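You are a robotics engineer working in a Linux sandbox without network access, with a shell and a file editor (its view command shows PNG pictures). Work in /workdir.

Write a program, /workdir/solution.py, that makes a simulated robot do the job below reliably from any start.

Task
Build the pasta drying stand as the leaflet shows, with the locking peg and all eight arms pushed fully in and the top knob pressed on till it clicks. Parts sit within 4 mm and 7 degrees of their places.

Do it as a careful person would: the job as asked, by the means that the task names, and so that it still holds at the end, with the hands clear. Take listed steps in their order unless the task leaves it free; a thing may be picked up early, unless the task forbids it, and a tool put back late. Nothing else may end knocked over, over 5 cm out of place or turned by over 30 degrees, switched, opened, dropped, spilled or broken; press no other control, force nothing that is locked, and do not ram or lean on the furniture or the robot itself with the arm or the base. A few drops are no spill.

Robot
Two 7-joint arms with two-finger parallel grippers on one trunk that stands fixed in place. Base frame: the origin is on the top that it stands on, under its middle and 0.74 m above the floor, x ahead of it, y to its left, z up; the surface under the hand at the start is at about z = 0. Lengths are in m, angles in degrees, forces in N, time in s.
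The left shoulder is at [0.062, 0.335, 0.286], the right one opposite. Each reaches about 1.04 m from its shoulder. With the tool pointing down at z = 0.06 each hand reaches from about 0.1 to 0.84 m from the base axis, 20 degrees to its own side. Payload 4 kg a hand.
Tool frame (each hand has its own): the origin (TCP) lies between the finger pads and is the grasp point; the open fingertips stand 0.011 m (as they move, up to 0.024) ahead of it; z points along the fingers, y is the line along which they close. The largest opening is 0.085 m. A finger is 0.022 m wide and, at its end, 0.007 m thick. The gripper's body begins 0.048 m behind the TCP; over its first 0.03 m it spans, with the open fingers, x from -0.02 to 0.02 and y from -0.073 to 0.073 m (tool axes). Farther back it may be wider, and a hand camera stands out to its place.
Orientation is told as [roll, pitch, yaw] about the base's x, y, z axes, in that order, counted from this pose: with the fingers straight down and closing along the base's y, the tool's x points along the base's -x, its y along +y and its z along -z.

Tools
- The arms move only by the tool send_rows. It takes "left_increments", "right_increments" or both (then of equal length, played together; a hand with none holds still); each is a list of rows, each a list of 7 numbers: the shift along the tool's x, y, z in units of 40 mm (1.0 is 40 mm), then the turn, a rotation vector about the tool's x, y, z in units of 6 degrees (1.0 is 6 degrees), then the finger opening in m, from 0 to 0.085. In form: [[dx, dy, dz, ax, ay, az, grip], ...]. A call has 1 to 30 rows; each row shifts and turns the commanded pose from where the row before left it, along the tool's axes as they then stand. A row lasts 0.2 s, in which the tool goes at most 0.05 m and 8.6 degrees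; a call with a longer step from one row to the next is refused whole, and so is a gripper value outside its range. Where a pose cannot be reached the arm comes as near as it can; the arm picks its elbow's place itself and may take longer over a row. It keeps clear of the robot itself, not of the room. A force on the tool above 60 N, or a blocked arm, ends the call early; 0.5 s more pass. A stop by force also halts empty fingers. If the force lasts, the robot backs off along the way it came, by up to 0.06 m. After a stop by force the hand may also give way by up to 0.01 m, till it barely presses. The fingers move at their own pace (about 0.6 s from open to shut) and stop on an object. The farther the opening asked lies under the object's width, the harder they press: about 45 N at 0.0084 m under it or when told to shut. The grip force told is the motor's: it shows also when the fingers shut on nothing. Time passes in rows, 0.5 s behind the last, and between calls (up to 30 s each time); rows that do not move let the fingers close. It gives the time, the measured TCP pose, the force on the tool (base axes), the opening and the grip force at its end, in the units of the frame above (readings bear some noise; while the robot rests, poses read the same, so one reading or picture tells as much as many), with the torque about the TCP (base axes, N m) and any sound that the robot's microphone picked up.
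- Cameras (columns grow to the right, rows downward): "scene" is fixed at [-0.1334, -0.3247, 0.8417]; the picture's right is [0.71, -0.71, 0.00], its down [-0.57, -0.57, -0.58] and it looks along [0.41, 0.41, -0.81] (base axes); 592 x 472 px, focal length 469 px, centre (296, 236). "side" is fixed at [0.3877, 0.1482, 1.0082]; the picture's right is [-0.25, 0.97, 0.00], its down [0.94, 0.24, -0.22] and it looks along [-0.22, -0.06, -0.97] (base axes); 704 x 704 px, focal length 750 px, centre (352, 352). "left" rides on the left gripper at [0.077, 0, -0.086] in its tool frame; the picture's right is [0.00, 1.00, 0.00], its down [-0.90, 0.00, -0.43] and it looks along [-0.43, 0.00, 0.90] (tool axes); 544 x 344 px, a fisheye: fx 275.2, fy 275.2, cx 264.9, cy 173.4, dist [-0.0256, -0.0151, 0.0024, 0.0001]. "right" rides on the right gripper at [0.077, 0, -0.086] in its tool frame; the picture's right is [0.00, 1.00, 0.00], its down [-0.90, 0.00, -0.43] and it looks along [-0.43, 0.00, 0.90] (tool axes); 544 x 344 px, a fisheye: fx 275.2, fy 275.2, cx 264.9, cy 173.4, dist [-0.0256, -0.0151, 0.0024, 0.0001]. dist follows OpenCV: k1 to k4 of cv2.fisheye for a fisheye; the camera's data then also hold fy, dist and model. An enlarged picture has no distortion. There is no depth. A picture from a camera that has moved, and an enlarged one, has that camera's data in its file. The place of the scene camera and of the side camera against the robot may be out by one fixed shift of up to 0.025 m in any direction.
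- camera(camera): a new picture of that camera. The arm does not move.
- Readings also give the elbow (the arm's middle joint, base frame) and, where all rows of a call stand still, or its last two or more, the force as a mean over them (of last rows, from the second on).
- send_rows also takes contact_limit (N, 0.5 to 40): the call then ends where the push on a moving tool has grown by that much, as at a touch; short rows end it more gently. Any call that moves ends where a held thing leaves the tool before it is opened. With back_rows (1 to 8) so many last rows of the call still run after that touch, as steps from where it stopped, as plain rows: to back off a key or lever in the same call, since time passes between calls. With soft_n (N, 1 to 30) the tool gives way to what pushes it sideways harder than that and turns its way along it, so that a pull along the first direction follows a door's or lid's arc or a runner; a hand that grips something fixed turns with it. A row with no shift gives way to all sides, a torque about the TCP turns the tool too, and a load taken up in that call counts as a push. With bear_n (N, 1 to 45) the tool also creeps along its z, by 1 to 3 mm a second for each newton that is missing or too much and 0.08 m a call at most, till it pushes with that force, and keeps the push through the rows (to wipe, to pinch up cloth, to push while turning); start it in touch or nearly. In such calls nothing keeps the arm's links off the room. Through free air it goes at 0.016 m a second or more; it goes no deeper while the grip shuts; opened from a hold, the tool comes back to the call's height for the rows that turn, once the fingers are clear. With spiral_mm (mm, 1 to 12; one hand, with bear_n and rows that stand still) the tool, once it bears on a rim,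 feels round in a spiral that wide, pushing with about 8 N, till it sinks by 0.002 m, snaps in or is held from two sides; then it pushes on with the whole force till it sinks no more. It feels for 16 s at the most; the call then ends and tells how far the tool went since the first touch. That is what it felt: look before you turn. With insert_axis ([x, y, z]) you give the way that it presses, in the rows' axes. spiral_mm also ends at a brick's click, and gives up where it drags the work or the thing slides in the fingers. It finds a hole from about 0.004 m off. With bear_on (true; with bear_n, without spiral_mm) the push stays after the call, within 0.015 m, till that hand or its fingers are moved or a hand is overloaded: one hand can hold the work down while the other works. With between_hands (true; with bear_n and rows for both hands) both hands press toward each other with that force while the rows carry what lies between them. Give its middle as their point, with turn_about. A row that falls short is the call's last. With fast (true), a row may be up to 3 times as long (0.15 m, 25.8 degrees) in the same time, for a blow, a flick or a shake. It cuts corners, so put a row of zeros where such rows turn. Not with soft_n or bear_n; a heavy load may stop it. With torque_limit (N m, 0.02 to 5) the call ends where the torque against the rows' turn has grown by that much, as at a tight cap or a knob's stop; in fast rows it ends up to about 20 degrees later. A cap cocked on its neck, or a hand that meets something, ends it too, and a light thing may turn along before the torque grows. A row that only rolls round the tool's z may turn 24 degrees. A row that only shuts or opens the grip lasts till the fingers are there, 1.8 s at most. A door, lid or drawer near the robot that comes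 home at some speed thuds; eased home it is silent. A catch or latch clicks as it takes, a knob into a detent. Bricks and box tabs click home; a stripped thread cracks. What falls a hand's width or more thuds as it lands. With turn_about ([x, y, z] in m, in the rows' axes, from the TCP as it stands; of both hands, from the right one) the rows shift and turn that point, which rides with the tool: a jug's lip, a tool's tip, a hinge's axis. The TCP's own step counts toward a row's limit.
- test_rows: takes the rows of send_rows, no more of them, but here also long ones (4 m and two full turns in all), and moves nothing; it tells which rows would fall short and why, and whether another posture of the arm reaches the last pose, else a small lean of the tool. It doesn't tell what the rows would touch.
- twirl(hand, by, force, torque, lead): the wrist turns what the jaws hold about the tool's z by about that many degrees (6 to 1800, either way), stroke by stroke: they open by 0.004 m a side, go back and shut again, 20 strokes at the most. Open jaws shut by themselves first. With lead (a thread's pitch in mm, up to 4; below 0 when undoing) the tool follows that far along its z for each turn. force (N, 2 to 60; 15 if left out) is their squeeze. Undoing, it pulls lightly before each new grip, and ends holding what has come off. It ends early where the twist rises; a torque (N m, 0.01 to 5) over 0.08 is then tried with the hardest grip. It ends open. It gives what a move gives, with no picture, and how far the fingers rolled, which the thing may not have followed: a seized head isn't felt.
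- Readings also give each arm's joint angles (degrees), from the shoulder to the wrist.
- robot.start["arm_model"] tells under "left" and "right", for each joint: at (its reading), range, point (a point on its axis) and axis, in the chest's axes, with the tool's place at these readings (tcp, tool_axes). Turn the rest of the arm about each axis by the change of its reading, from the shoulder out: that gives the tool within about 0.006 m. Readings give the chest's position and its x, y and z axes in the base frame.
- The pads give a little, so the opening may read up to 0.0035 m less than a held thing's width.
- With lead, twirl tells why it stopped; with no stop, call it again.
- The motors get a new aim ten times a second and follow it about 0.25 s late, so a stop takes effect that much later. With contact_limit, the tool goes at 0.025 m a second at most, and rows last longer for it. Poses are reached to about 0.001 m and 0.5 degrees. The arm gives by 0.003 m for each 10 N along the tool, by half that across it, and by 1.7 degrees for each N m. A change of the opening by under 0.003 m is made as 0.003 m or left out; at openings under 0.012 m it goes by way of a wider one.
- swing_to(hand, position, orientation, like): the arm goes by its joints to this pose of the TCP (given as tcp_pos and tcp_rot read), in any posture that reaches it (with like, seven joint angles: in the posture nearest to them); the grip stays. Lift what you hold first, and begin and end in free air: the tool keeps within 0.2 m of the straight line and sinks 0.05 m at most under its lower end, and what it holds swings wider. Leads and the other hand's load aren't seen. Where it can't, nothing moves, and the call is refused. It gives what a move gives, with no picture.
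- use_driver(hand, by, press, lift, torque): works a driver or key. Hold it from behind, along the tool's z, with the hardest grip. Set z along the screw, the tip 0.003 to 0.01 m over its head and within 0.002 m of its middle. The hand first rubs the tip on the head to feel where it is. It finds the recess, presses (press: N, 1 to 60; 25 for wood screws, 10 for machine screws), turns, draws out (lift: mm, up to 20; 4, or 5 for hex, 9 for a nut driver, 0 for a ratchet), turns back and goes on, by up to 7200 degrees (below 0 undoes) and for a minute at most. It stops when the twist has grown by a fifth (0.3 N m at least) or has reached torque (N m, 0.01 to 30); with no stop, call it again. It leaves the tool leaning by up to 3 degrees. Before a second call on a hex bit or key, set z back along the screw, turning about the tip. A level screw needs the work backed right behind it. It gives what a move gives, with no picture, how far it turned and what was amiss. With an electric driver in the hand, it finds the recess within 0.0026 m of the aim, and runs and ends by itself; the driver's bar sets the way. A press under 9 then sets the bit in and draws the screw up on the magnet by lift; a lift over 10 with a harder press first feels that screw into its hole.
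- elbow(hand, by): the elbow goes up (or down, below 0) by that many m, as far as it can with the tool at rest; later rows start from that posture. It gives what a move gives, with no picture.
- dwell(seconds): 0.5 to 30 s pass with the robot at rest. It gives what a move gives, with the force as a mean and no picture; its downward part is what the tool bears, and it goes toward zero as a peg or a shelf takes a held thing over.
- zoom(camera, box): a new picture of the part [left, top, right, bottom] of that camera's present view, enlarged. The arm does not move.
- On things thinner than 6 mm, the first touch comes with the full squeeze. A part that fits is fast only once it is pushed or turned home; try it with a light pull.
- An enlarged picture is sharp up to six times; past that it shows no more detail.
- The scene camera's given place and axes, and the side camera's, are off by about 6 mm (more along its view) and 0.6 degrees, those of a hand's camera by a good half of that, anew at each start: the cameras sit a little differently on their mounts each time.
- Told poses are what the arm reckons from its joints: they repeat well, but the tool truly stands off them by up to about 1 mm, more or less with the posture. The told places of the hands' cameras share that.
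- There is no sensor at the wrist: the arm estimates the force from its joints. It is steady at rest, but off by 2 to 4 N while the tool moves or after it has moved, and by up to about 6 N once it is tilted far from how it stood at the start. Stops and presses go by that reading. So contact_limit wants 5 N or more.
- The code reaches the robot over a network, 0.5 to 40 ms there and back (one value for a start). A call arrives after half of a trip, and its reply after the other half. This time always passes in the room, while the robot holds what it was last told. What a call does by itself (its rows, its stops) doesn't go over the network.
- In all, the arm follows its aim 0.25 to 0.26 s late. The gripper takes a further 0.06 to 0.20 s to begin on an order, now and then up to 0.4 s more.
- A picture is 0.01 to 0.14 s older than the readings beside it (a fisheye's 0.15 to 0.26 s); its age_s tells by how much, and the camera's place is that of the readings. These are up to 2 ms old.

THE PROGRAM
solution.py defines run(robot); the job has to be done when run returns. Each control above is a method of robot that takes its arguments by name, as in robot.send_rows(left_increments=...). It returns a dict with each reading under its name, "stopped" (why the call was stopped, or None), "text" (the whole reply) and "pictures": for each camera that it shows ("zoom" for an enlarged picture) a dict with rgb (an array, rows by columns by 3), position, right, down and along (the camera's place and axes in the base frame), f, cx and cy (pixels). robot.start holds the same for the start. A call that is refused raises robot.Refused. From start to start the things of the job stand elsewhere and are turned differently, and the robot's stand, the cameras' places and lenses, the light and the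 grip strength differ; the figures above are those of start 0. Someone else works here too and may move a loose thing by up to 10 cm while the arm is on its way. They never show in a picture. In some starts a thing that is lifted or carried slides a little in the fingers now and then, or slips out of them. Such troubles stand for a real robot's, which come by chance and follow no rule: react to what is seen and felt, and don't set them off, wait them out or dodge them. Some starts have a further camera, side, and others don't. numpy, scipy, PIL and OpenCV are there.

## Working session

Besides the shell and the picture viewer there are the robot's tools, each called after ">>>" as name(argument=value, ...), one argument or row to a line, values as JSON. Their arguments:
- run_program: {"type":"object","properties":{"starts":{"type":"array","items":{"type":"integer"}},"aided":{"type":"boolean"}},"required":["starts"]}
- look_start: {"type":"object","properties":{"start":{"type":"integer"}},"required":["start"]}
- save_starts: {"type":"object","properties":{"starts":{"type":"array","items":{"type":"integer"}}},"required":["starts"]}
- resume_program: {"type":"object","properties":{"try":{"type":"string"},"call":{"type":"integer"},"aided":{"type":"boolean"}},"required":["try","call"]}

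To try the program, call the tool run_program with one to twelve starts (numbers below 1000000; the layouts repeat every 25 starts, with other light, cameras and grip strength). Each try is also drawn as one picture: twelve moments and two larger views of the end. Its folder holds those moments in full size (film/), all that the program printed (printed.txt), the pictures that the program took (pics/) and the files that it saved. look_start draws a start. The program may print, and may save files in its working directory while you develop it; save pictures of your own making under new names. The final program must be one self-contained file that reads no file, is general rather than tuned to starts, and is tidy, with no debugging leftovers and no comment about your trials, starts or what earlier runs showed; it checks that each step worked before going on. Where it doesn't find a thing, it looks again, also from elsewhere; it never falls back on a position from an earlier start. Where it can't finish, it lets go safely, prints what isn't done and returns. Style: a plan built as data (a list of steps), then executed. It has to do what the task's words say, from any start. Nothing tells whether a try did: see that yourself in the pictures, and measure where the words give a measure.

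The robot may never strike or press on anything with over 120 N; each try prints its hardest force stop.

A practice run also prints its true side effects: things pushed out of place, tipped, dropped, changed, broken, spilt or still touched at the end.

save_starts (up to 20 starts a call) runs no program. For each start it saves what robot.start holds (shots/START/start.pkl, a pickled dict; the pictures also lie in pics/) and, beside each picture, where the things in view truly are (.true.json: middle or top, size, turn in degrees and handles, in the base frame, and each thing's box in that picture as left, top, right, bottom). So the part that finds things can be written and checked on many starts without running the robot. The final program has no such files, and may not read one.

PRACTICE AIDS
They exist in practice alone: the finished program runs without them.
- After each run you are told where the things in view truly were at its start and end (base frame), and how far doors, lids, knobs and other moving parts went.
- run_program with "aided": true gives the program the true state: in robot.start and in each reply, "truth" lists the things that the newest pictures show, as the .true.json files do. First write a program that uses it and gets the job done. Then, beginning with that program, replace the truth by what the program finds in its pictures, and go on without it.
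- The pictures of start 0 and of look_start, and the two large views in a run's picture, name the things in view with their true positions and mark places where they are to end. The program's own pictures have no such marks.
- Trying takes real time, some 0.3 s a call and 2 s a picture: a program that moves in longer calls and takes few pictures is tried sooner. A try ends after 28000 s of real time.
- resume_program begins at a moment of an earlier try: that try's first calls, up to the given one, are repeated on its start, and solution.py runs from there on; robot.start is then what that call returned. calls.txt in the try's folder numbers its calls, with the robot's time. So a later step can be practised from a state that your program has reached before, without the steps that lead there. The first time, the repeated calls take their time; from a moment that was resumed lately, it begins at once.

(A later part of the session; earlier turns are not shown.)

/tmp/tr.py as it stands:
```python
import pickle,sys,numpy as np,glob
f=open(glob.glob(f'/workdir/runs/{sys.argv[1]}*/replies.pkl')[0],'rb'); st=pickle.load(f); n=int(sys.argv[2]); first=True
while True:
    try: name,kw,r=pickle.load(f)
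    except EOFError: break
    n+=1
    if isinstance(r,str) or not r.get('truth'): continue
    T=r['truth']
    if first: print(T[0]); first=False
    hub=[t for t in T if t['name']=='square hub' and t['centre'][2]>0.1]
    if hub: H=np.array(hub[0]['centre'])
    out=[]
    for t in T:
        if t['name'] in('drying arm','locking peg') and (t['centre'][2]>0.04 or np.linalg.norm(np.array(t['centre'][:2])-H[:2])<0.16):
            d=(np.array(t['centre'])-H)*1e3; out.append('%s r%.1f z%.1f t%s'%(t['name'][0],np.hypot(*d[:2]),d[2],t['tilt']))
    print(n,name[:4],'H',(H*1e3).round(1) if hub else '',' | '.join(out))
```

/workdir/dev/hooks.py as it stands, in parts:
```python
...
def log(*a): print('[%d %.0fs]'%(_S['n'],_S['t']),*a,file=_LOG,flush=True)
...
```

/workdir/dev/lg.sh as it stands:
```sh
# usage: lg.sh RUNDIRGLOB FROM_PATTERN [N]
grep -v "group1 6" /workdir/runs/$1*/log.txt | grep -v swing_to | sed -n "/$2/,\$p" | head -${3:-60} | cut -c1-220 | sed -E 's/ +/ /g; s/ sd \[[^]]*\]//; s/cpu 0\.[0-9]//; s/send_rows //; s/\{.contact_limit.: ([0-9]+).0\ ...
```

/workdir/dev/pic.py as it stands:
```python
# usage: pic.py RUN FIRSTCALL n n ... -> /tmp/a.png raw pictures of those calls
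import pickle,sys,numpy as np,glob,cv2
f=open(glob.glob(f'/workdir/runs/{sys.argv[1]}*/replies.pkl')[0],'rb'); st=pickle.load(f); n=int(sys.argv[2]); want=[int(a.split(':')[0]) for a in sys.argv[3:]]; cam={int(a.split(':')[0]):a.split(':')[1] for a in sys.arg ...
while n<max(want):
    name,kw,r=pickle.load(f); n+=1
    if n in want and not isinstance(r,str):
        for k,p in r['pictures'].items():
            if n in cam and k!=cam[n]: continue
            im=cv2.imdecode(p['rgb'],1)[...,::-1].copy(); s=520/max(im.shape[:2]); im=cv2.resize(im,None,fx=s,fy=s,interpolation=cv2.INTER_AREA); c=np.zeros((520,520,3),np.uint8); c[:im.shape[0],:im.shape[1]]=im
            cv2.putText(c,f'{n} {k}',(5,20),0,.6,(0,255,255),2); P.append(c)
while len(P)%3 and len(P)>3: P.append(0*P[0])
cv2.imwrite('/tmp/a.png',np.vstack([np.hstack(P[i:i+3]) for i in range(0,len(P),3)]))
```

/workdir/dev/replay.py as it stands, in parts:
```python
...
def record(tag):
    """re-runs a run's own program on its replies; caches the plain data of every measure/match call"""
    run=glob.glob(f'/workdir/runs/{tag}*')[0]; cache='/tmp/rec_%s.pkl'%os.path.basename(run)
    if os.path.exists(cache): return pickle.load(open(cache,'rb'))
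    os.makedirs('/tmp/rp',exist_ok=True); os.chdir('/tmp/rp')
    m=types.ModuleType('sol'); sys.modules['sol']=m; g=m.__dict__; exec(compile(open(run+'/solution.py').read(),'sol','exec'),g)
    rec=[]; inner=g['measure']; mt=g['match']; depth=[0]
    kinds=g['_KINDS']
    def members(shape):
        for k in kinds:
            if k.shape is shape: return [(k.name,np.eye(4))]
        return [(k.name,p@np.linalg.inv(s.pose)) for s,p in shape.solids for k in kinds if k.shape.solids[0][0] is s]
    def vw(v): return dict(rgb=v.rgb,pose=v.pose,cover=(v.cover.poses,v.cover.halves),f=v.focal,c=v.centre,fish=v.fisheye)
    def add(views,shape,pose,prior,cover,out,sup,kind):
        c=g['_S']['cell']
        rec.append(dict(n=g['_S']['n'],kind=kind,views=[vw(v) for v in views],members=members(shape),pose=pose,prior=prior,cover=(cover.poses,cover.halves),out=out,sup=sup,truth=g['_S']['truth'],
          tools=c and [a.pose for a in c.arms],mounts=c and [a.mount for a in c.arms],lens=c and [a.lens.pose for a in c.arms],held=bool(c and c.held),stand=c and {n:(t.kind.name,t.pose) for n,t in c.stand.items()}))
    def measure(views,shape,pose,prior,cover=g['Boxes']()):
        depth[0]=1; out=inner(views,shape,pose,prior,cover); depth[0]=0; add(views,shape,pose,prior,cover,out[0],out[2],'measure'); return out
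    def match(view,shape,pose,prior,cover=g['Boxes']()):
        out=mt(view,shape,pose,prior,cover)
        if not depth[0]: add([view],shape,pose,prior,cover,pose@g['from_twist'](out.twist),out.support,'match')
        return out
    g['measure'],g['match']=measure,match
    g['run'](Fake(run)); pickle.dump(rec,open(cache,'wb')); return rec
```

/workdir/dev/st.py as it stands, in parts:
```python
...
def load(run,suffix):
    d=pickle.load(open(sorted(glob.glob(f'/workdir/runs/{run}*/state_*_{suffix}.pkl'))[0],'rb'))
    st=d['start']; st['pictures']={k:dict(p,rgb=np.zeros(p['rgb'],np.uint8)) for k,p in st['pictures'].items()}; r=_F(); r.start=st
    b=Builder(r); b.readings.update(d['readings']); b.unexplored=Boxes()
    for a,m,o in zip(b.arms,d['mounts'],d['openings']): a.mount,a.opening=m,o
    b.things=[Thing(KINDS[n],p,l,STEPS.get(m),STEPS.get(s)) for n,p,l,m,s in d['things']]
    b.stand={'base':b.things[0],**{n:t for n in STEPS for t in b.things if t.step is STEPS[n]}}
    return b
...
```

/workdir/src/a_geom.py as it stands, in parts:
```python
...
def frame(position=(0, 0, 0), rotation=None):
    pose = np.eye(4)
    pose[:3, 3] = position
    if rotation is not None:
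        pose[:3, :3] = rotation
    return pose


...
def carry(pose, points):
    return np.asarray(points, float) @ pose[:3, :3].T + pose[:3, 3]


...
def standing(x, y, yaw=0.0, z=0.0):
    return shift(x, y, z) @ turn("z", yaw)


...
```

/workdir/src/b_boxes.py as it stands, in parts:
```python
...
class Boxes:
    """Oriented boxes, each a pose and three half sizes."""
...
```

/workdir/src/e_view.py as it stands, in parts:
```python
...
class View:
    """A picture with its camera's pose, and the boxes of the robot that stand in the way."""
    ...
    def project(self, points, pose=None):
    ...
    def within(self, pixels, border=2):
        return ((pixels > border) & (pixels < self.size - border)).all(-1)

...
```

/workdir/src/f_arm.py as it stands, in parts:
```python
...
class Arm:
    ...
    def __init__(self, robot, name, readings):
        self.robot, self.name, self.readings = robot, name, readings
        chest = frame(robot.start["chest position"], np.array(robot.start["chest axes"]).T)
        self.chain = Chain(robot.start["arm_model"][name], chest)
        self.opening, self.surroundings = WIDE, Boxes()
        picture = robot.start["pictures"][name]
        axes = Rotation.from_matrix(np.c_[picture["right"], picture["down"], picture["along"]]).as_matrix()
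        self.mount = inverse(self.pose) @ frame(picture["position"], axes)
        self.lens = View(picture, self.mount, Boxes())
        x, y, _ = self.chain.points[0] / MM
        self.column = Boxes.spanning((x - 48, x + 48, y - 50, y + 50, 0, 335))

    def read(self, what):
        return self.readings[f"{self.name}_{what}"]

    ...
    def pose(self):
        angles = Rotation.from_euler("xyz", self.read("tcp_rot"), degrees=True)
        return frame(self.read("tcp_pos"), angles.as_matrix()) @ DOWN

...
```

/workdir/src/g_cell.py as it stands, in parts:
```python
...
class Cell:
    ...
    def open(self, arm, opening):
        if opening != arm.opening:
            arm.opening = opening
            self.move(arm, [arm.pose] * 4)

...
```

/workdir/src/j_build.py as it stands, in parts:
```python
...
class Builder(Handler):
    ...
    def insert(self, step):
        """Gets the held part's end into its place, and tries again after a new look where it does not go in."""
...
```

```bash
cd /workdir && sed -i 's#/workdir/runs/$1\*/log.txt#/workdir/runs/$1/log.txt#' dev/lg.sh && sed -i "s#{sys.argv\[1\]}\*/#{sys.argv[1]}/#" dev/pic.py dev/tr.py dev/res.py && sed -i "s#runs/{tag}\*#runs/{tag}#" dev/replay.py && sed -i "s#runs/{run}\*/#runs/{run}/#" dev/st.py && python3 dev/pic.py 022_start0 0 203:right 214:right 220 && cp /tmp/a.png /tmp/b.png && python3 dev/pic.py 022_start2 0 166:scene 186:scene 186:left 219:left && python3 - <<'E'
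import pickle,cv2,numpy as np
f=open('/workdir/runs/022_start2/replies.pkl','rb'); pickle.load(f); n=0
for n in range(1,222):
    name,kw,r=pickle.load(f)
    if n in(158,160,161,165,166,171,172,185,186,219): print(n,name,r['left_tcp_pos'],r['left_tcp_rot'],r['left_joint angles'],r['left_wrist_force'],list(r['pictures']),(r['stopped'] or '')[:50])
a,b=cv2.imread('/tmp/a.png'),cv2.imread('/tmp/b.png'); print(a.shape,b.shape)
w=max(a.shape[1],b.shape[1]); pad=lambda x:np.pad(x,((0,0),(0,w-x.shape[1]),(0,0)))
cv2.imwrite('/tmp/a.png',np.vstack([pad(b),pad(a)]))
E
```

```text
Traceback (most recent call last):
  File "/workdir/dev/pic.py", line 12, in <module>
    cv2.imwrite('/tmp/a.png',np.vstack([np.hstack(P[i:i+3]) for i in range(0,len(P),3)]))
                             ~~~~~~~~~^^^^^^^^^^^^^^^^^^^^^^^^^^^^^^^^^^^^^^^^^^^^^^^^^^
ValueError: need at least one array to concatenate
```

View /tmp/a.png

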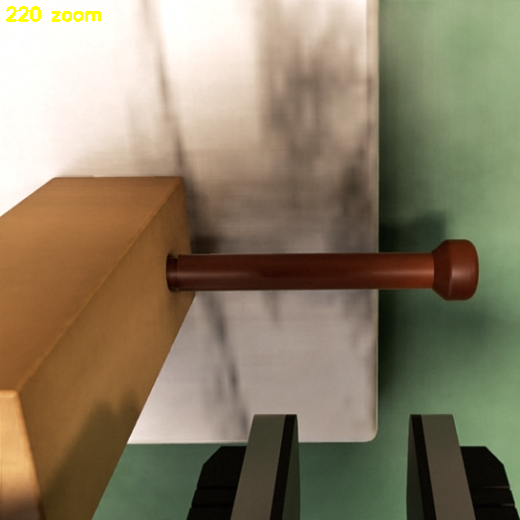

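```bash
cd /workdir && python3 - <<'E'
import pickle,cv2,numpy as np
f=open('/workdir/runs/022_start2/replies.pkl','rb'); pickle.load(f); n=0
for n in range(1,222):
    name,kw,r=pickle.load(f)
    if n in(158,159,160,161,165,166,171,172,185,186,219): print(n,name,len(kw.get('left_increments',[])),r['left_tcp_pos'],r['left_tcp_rot'],r['left_joint angles'],r['left_wrist_force'],(r['stopped'] or '')[:50])
f=open('/workdir/runs/022_start0/replies.pkl','rb'); pickle.load(f); n=0
for n in range(1,222):
    name,kw,r=pickle.load(f)
    if n in(202,203,204,213,214,215): print(n,name,len(kw.get('right_increments',[])),r['right_tcp_pos'],r['right_tcp_rot'],r['right_joint angles'],r['right_wrist_force'],(r['stopped'] or '')[:250])
E
python3 dev/tr.py 022_start0 0 185 600 | cut -c1-60 | awk '{k=$0; sub(/^[0-9]+ [a-z]+/,"",k); match($0,/l[0-9.]+\/-?[0-9]+/); v=substr($0,RSTART,RLENGTH); if(v!=last && RSTART>0) print $1,$3,v; last=v}' | head -20; ls runs/022_start2/film
```

```text
158 send_rows 4 [0.3193, -0.0623, 0.0289] [0.0, 2.5, 89.8] [53.8, 42.2, -2.4, 103.6, 0.3, 32.2, 34.3] [-1.0, -0.3, 2.9] 
159 send_rows 7 [0.3196, -0.062, 0.0638] [0.0, 2.5, 89.8] [53.5, 38.3, -2.8, 102.5, 0.5, 37.2, 34.1] [-0.5, -2.0, -1.5] 
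160 send_rows 30 [0.4715, 0.1461, 0.3451] [-0.2, 1.5, -158.9] [42.2, 19.0, 25.5, 77.9, -7.0, 83.9, -38.4] [-1.6, -3.8, -0.6] 
161 send_rows 25 [0.4979, 0.3037, 0.0678] [0.5, 2.3, -89.8] [26.7, 38.7, 32.3, 107.8, -26.9, 40.9, -69.7] [-4.8, -1.6, 2.2] 
165 send_rows 3 [0.4989, 0.3034, 0.0482] [1.2, 2.0, -89.8] [25.1, 40.4, 30.2, 109.1, -29.1, 37.0, -67.8] [-7.7, -1.5, 6.8] 
166 send_rows 9 [0.4987, 0.3026, 0.0444] [1.3, 1.8, -89.8] [24.8, 40.8, 29.7, 109.2, -29.6, 36.3, -67.5] [-3.7, -1.4, 2.8] stopped in row 4 (left hand): the force on the too
171 send_rows 5 [0.4975, 0.3003, 0.062] [0.9, 2.5, -89.9] [26.9, 39.0, 31.7, 108.4, -27.2, 39.3, -70.0] [0.0, -1.7, 2.1] 
172 send_rows 9 [0.4974, 0.3021, 0.0266] [0.4, 2.8, -89.9] [24.9, 43.2, 28.9, 108.9, -29.7, 35.1, -68.1] [-1.3, -1.4, 1.2] 
185 send_rows 5 [0.4991, 0.3119, 0.0633] [0.6, -7.2, -89.0] [14.1, 38.0, 25.0, 108.1, -34.6, 42.0, -57.8] [-2.2, -2.0, 2.1] 
186 send_rows 8 [0.4993, 0.3103, 0.0574] [1.0, -7.6, -89.5] [13.4, 38.5, 24.0, 108.6, -35.5, 40.8, -56.6] [-4.9, -2.7, 2.9] stopped in row 4 (left hand): the force on the too
219 send_rows 5 [0.5015, 0.3008, 0.0721] [2.3, 2.1, -89.3] [24.0, 36.7, 27.4, 108.6, -22.9, 37.8, -74.2] [-6.9, -3.0, 17.5] 
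202 send_rows 3 [0.3155, 0.0862, 0.0663] [0.0, -0.4, 96.7] [47.6, 42.0, -16.6, 96.2, 15.7, 43.8, -154.9] [1.0, -0.8, 0.7] 
203 send_rows 8 [0.3149, 0.0939, 0.0655] [0.1, 0.0, 96.0] [48.7, 42.7, -16.1, 94.5, 15.2, 45.0, -155.5] [0.9, -0.9, 0.5] stopped in row 8 (right hand): the force on the tool changed by as much as was asked; the commanded pose now lies on the row's line, as far along as the tool got
204 send_rows 11 [0.3154, 0.0861, 0.1269] [-0.3, -0.4, 96.5] [47.3, 36.1, -17.2, 93.3, 12.8, 52.0, -152.7] [0.6, -1.1, -0.5] 
213 send_rows 3 [0.3149, 0.0893, 0.0668] [0.2, -0.4, 96.5] [48.2, 42.0, -15.9, 95.6, 14.7, 44.3, -154.3] [0.7, -1.7, 1.5] 
214 send_rows 7 [0.3137, 0.0953, 0.0666] [0.3, 0.6, 96.3] [49.5, 42.9, -15.4, 93.7, 14.6, 46.1, -155.0] [1.3, -6.9, 2.4] 
215 send_rows 10 [0.3137, 0.0924, 0.1273] [0.2, -0.4, 96.3] [47.3, 36.9, -18.0, 91.9, 12.9, 53.0, -153.3] [-0.1, -1.0, 0.7] 
185 B302,207 l78.5/-1
186 B302,207 l72.6/-1
187 B302,207 l63.4/-2
189 B302,207 l47.4/-1
191 B302,207 l51.4/-1
192 B302,207 l52.2/-4
203 B302,207 l51.2/-4
214 B302,207 l49.2/-4
271 B302,207 l49.3/-2
273 B302,207 l50.2/-4
301 B302,207 l50.2/-3
303 B302,207 l50.2/-4
331 B302,207 l49.2/-4
356 B302,207 l49.3/-3
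358 B302,207 l50.2/-4
00_0s.png
01_33s.png
02_61s.png
03_94s.png
04_119s.png
05_159s.png
06_196s.png
07_250s.png
08_293s.png
09_363s.png
10_426s.png
11_527s.png
```

View /workdir/runs/022_start2/film.png

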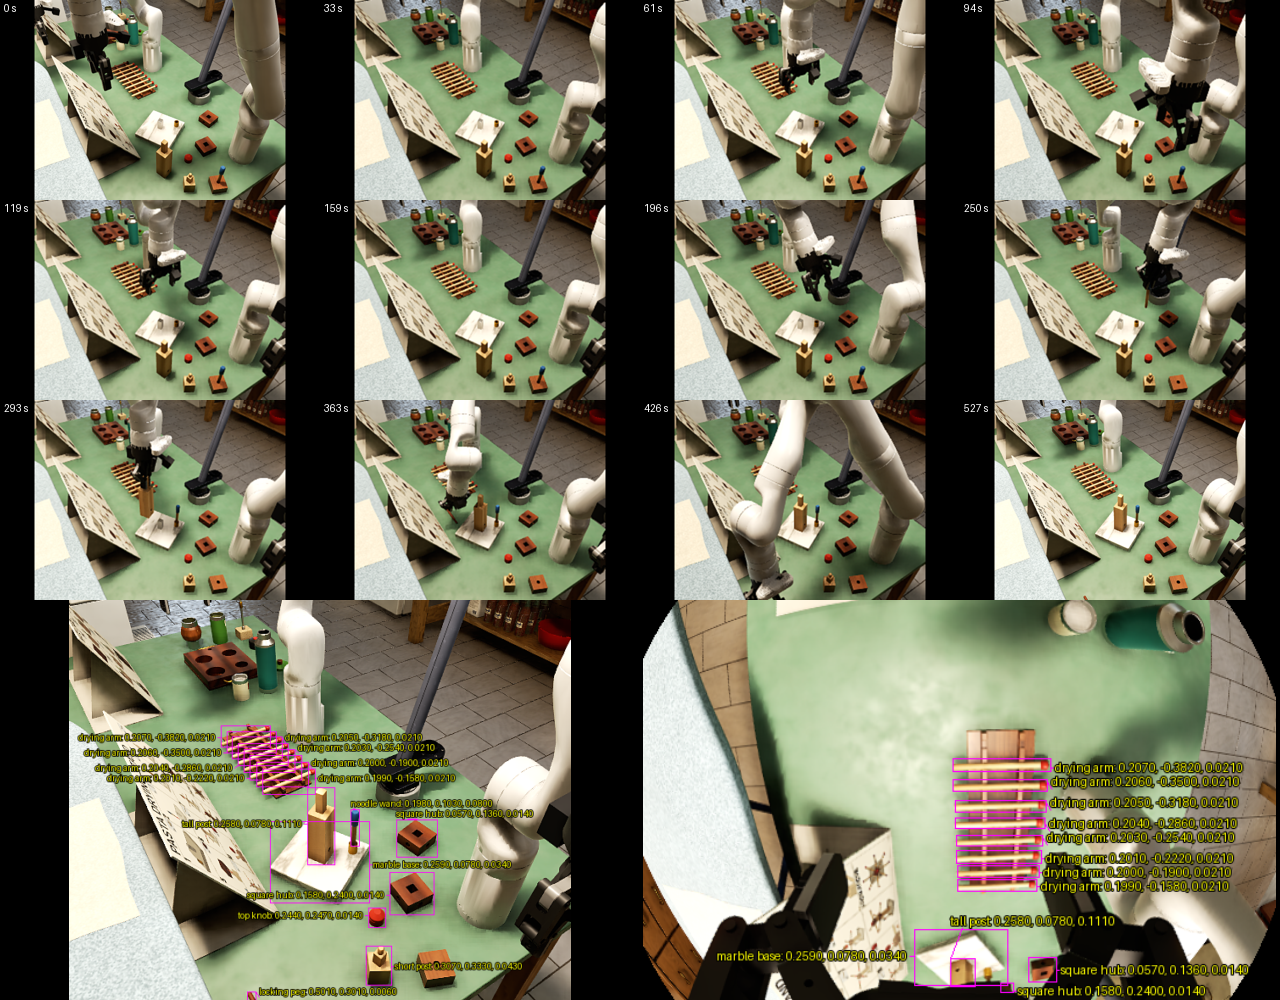

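```bash
cd /workdir && python3 - <<'E'
import pickle,cv2,numpy as np
f=open('/workdir/runs/022_start2/replies.pkl','rb'); st=pickle.load(f); P=[]
for n in range(1,222):
    name,kw,r=pickle.load(f)
    if name=='camera' and 186<n<200: P.append(cv2.imdecode(r['pictures']['left']['rgb'],1)[...,::-1]); print(n,r['left_tcp_pos'],r['left_tcp_rot'])
    if n in(165,186,219,220): print(n,r['left_elbow'],r['left_ft_torque'],r['right_tcp_pos'],r['right_elbow'],r['right_wrist_force'],r['right_joint angles'])
a=cv2.imread('/workdir/runs/022_start2/film/10_426s.png'); b=cv2.imdecode(st['pictures']['scene']['rgb'],1)[...,::-1]
row=np.hstack([cv2.resize(x,(816,650)) for x in (a,b)]); cv2.imwrite('/tmp/a.png',np.vstack([row,np.hstack(P[:3])]))
E
grep -h "find ('leaflet" runs/022_start2/log.txt
```

```text
165 [0.3117, 0.2191, 0.6041] [0.19, -0.86, 0.01] [0.2792, -0.4481, 0.361] [-0.011, -0.3279, 0.7012] [1.2, 1.2, 1.2] [-6.2, -9.9, 17.7, 105.0, 3.3, 84.2, -66.4]
186 [0.3179, 0.274, 0.6129] [0.36, -0.64, -0.02] [0.2792, -0.4481, 0.361] [-0.011, -0.3279, 0.7012] [0.9, 1.2, 1.0] [-6.2, -9.9, 17.7, 105.0, 3.3, 84.2, -66.5]
[56 127s] find ('leaflet', True, array([447.49, -59.49, 134.57]), -1) cpu 4.0Traceback (most recent call last):
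  File "<stdin>", line 5, in <module>
KeyError: 'left_tcp_pos'
```

View /tmp/a.png

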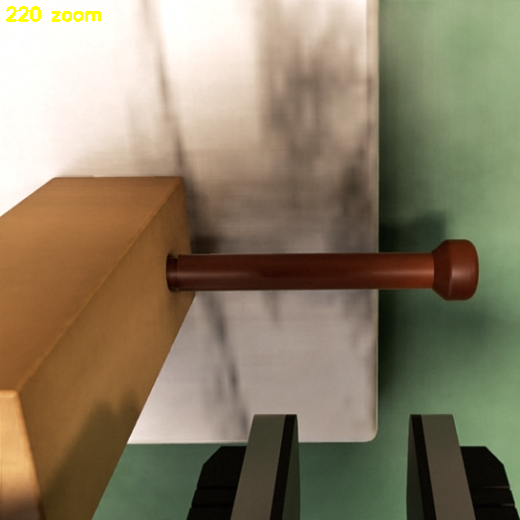

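```bash
cd /workdir && python3 - <<'E'
import pickle,cv2,numpy as np
f=open('/workdir/runs/022_start2/replies.pkl','rb'); st=pickle.load(f); P=[]
for n in range(1,222):
    name,kw,r=pickle.load(f)
    if name=='camera' and 186<n<200: P.append(cv2.imdecode(r['pictures']['left']['rgb'],1)[...,::-1])
    if n in(165,186,219,220): print(n,r['left_elbow'],r['left_ft_torque'],r['left_wrist_force'],r['left_tcp_pos'],r['left_tcp_rot'])
a=cv2.imread('/workdir/runs/022_start2/film/10_426s.png'); b=cv2.imdecode(st['pictures']['scene']['rgb'],1)[...,::-1]
row=np.hstack([cv2.resize(x,(816,650)) for x in (a,b)]); cv2.imwrite('/tmp/a.png',np.vstack([row,np.hstack(P[:3])]))
E
```

```text
165 [0.3117, 0.2191, 0.6041] [0.19, -0.86, 0.01] [-7.7, -1.5, 6.8] [0.4989, 0.3034, 0.0482] [1.2, 2.0, -89.8]
186 [0.3179, 0.274, 0.6129] [0.36, -0.64, -0.02] [-4.9, -2.7, 2.9] [0.4993, 0.3103, 0.0574] [1.0, -7.6, -89.5]
219 [0.2942, 0.232, 0.6209] [0.04, -1.35, -0.09] [-6.9, -3.0, 17.5] [0.5015, 0.3008, 0.0721] [2.3, 2.1, -89.3]
220 [0.3001, 0.2261, 0.6148] [-0.1, -0.57, -0.21] [-7.6, 0.5, 2.5] [0.4973, 0.3017, 0.0788] [-2.0, 3.0, -89.6]
```

View /tmp/a.png

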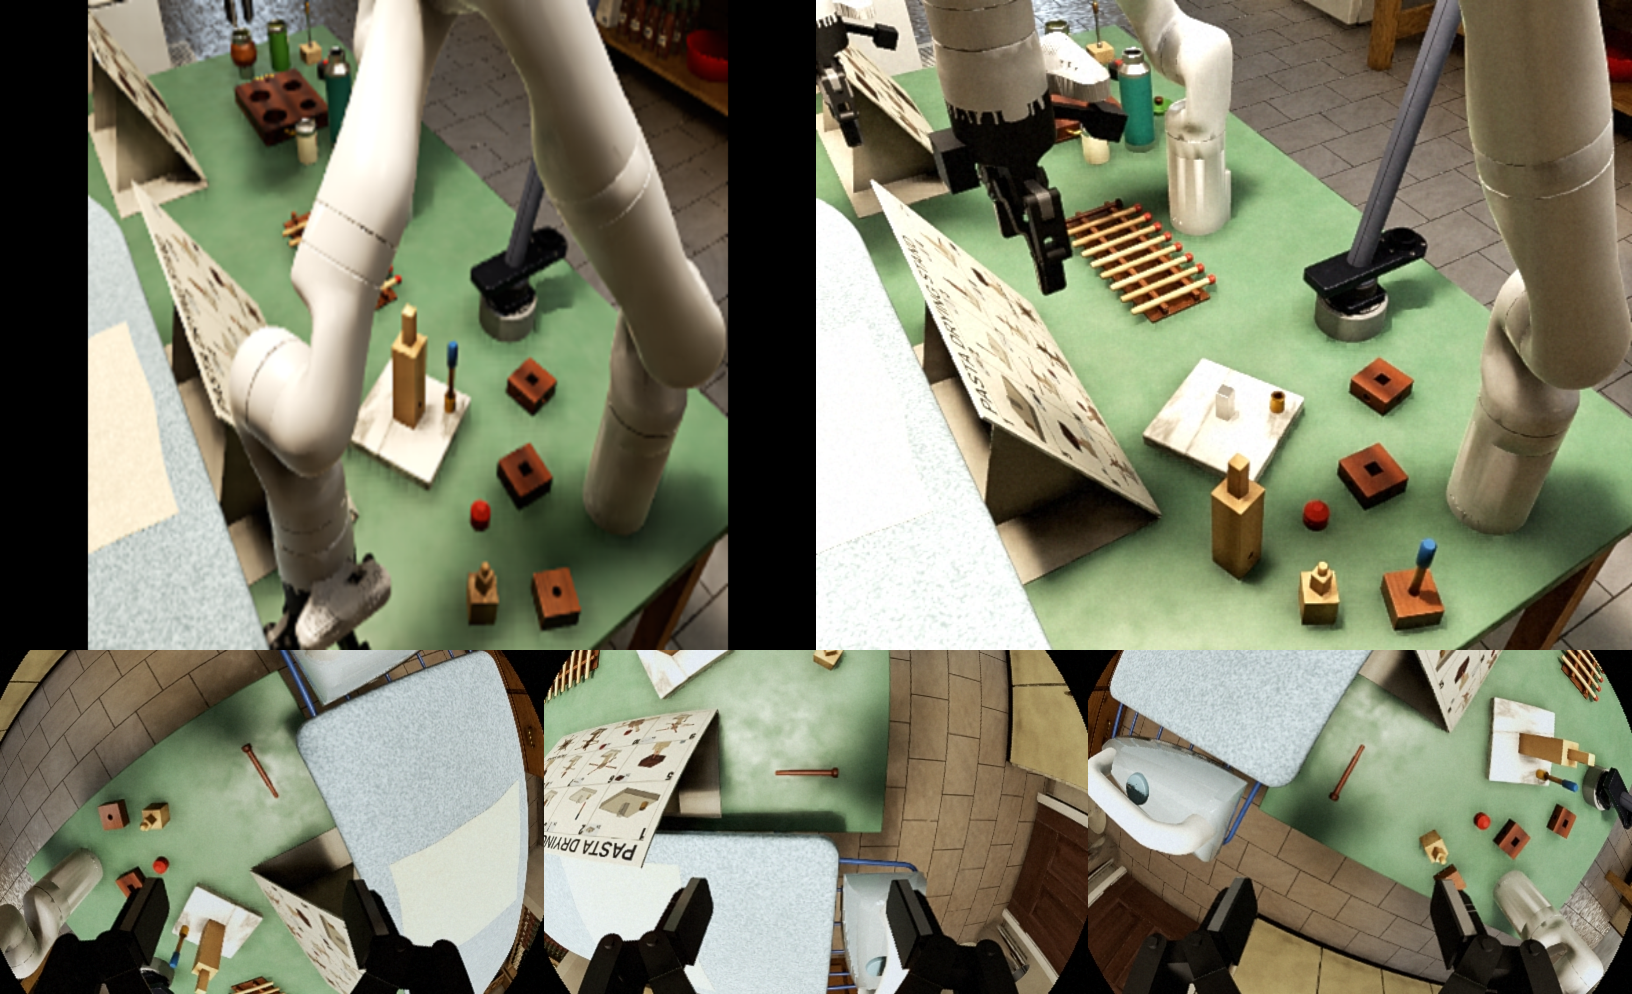

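```bash
cd /workdir && cat > /tmp/ib.py <<'E'
import sys; sys.path.insert(0,'/workdir/dev')
from base import *
import re
ims=[]
for tag in ('022_start0','022_start1','022_start2','022_start10','021_start7','021_start8'):
    f=open(f'/workdir/runs/{tag}/replies.pkl','rb'); st=pickle.load(f); V=[]
    for n in range(45):
        name,kw,r=pickle.load(f)
        if name=='camera':
            p=r['pictures'][kw['camera']]; p=dict(p,rgb=cv2.imdecode(p['rgb'],1)); V.append(View(p,frame(p['position'],np.c_[p['right'],p['down'],p['along']]),Boxes()))
    m=re.search(r"leaflet', True, array\(\[(.*?)\]\), (-?\d+)",open(f'/workdir/runs/{tag}/log.txt').read()); L=np.array(eval(m[1]))*1e-3; print(tag,L,m[2])
    P=standing(L[0],L[1],int(m[2])); row=[]
    for z in (0,.14):
        xs,ys=np.arange(.25,-.6,-.003),np.arange(.75,-.85,-.003); G=np.dstack([*np.meshgrid(xs,ys,indexing='ij'),np.full((len(xs),len(ys)),z)]); G=carry(P,G); S=[]
        for v in V[:6]:
            u=v.project(G).astype(np.float32); im=cv2.remap(v.rgb,u,None,cv2.INTER_LINEAR).astype(float); im[~v.within(u)|(im.sum(2)<90)|((G-v.eye)@v.pose[:3,2]<0.05)]=np.nan; S.append(im)
        im=np.nan_to_num(np.nanmean(S,0)).astype(np.uint8)[...,::-1].copy()
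        for x in (.1,.15): cv2.line(im,(0,int((.25-x)/.003)),(999,int((.25-x)/.003)),(0,0,255),1)
        for y in (.5,0,-.5): cv2.line(im,(int((.75-y)/.003),0),(int((.75-y)/.003),999),(255,0,0),1)
        cv2.putText(im,'%s z%.2f'%(tag,z),(4,275),0,.5,(0,255,255),1); row.append(im)
    ims.append(np.vstack(row))
cv2.imwrite('/tmp/a.png',np.vstack([np.hstack(ims[:3]),np.hstack(ims[3:])]))
E
python3 /tmp/ib.py 2>/dev/null
```

```text
022_start0 [0.5  0.02 0.13] 3
022_start1 [ 0.54 -0.17  0.13] 5
022_start2 [ 0.45 -0.06  0.13] -1
022_start10 [ 0.51 -0.17  0.13] -1
021_start7 [0.54 0.02 0.13] -1
021_start8 [ 0.5  -0.11  0.13] -2
```

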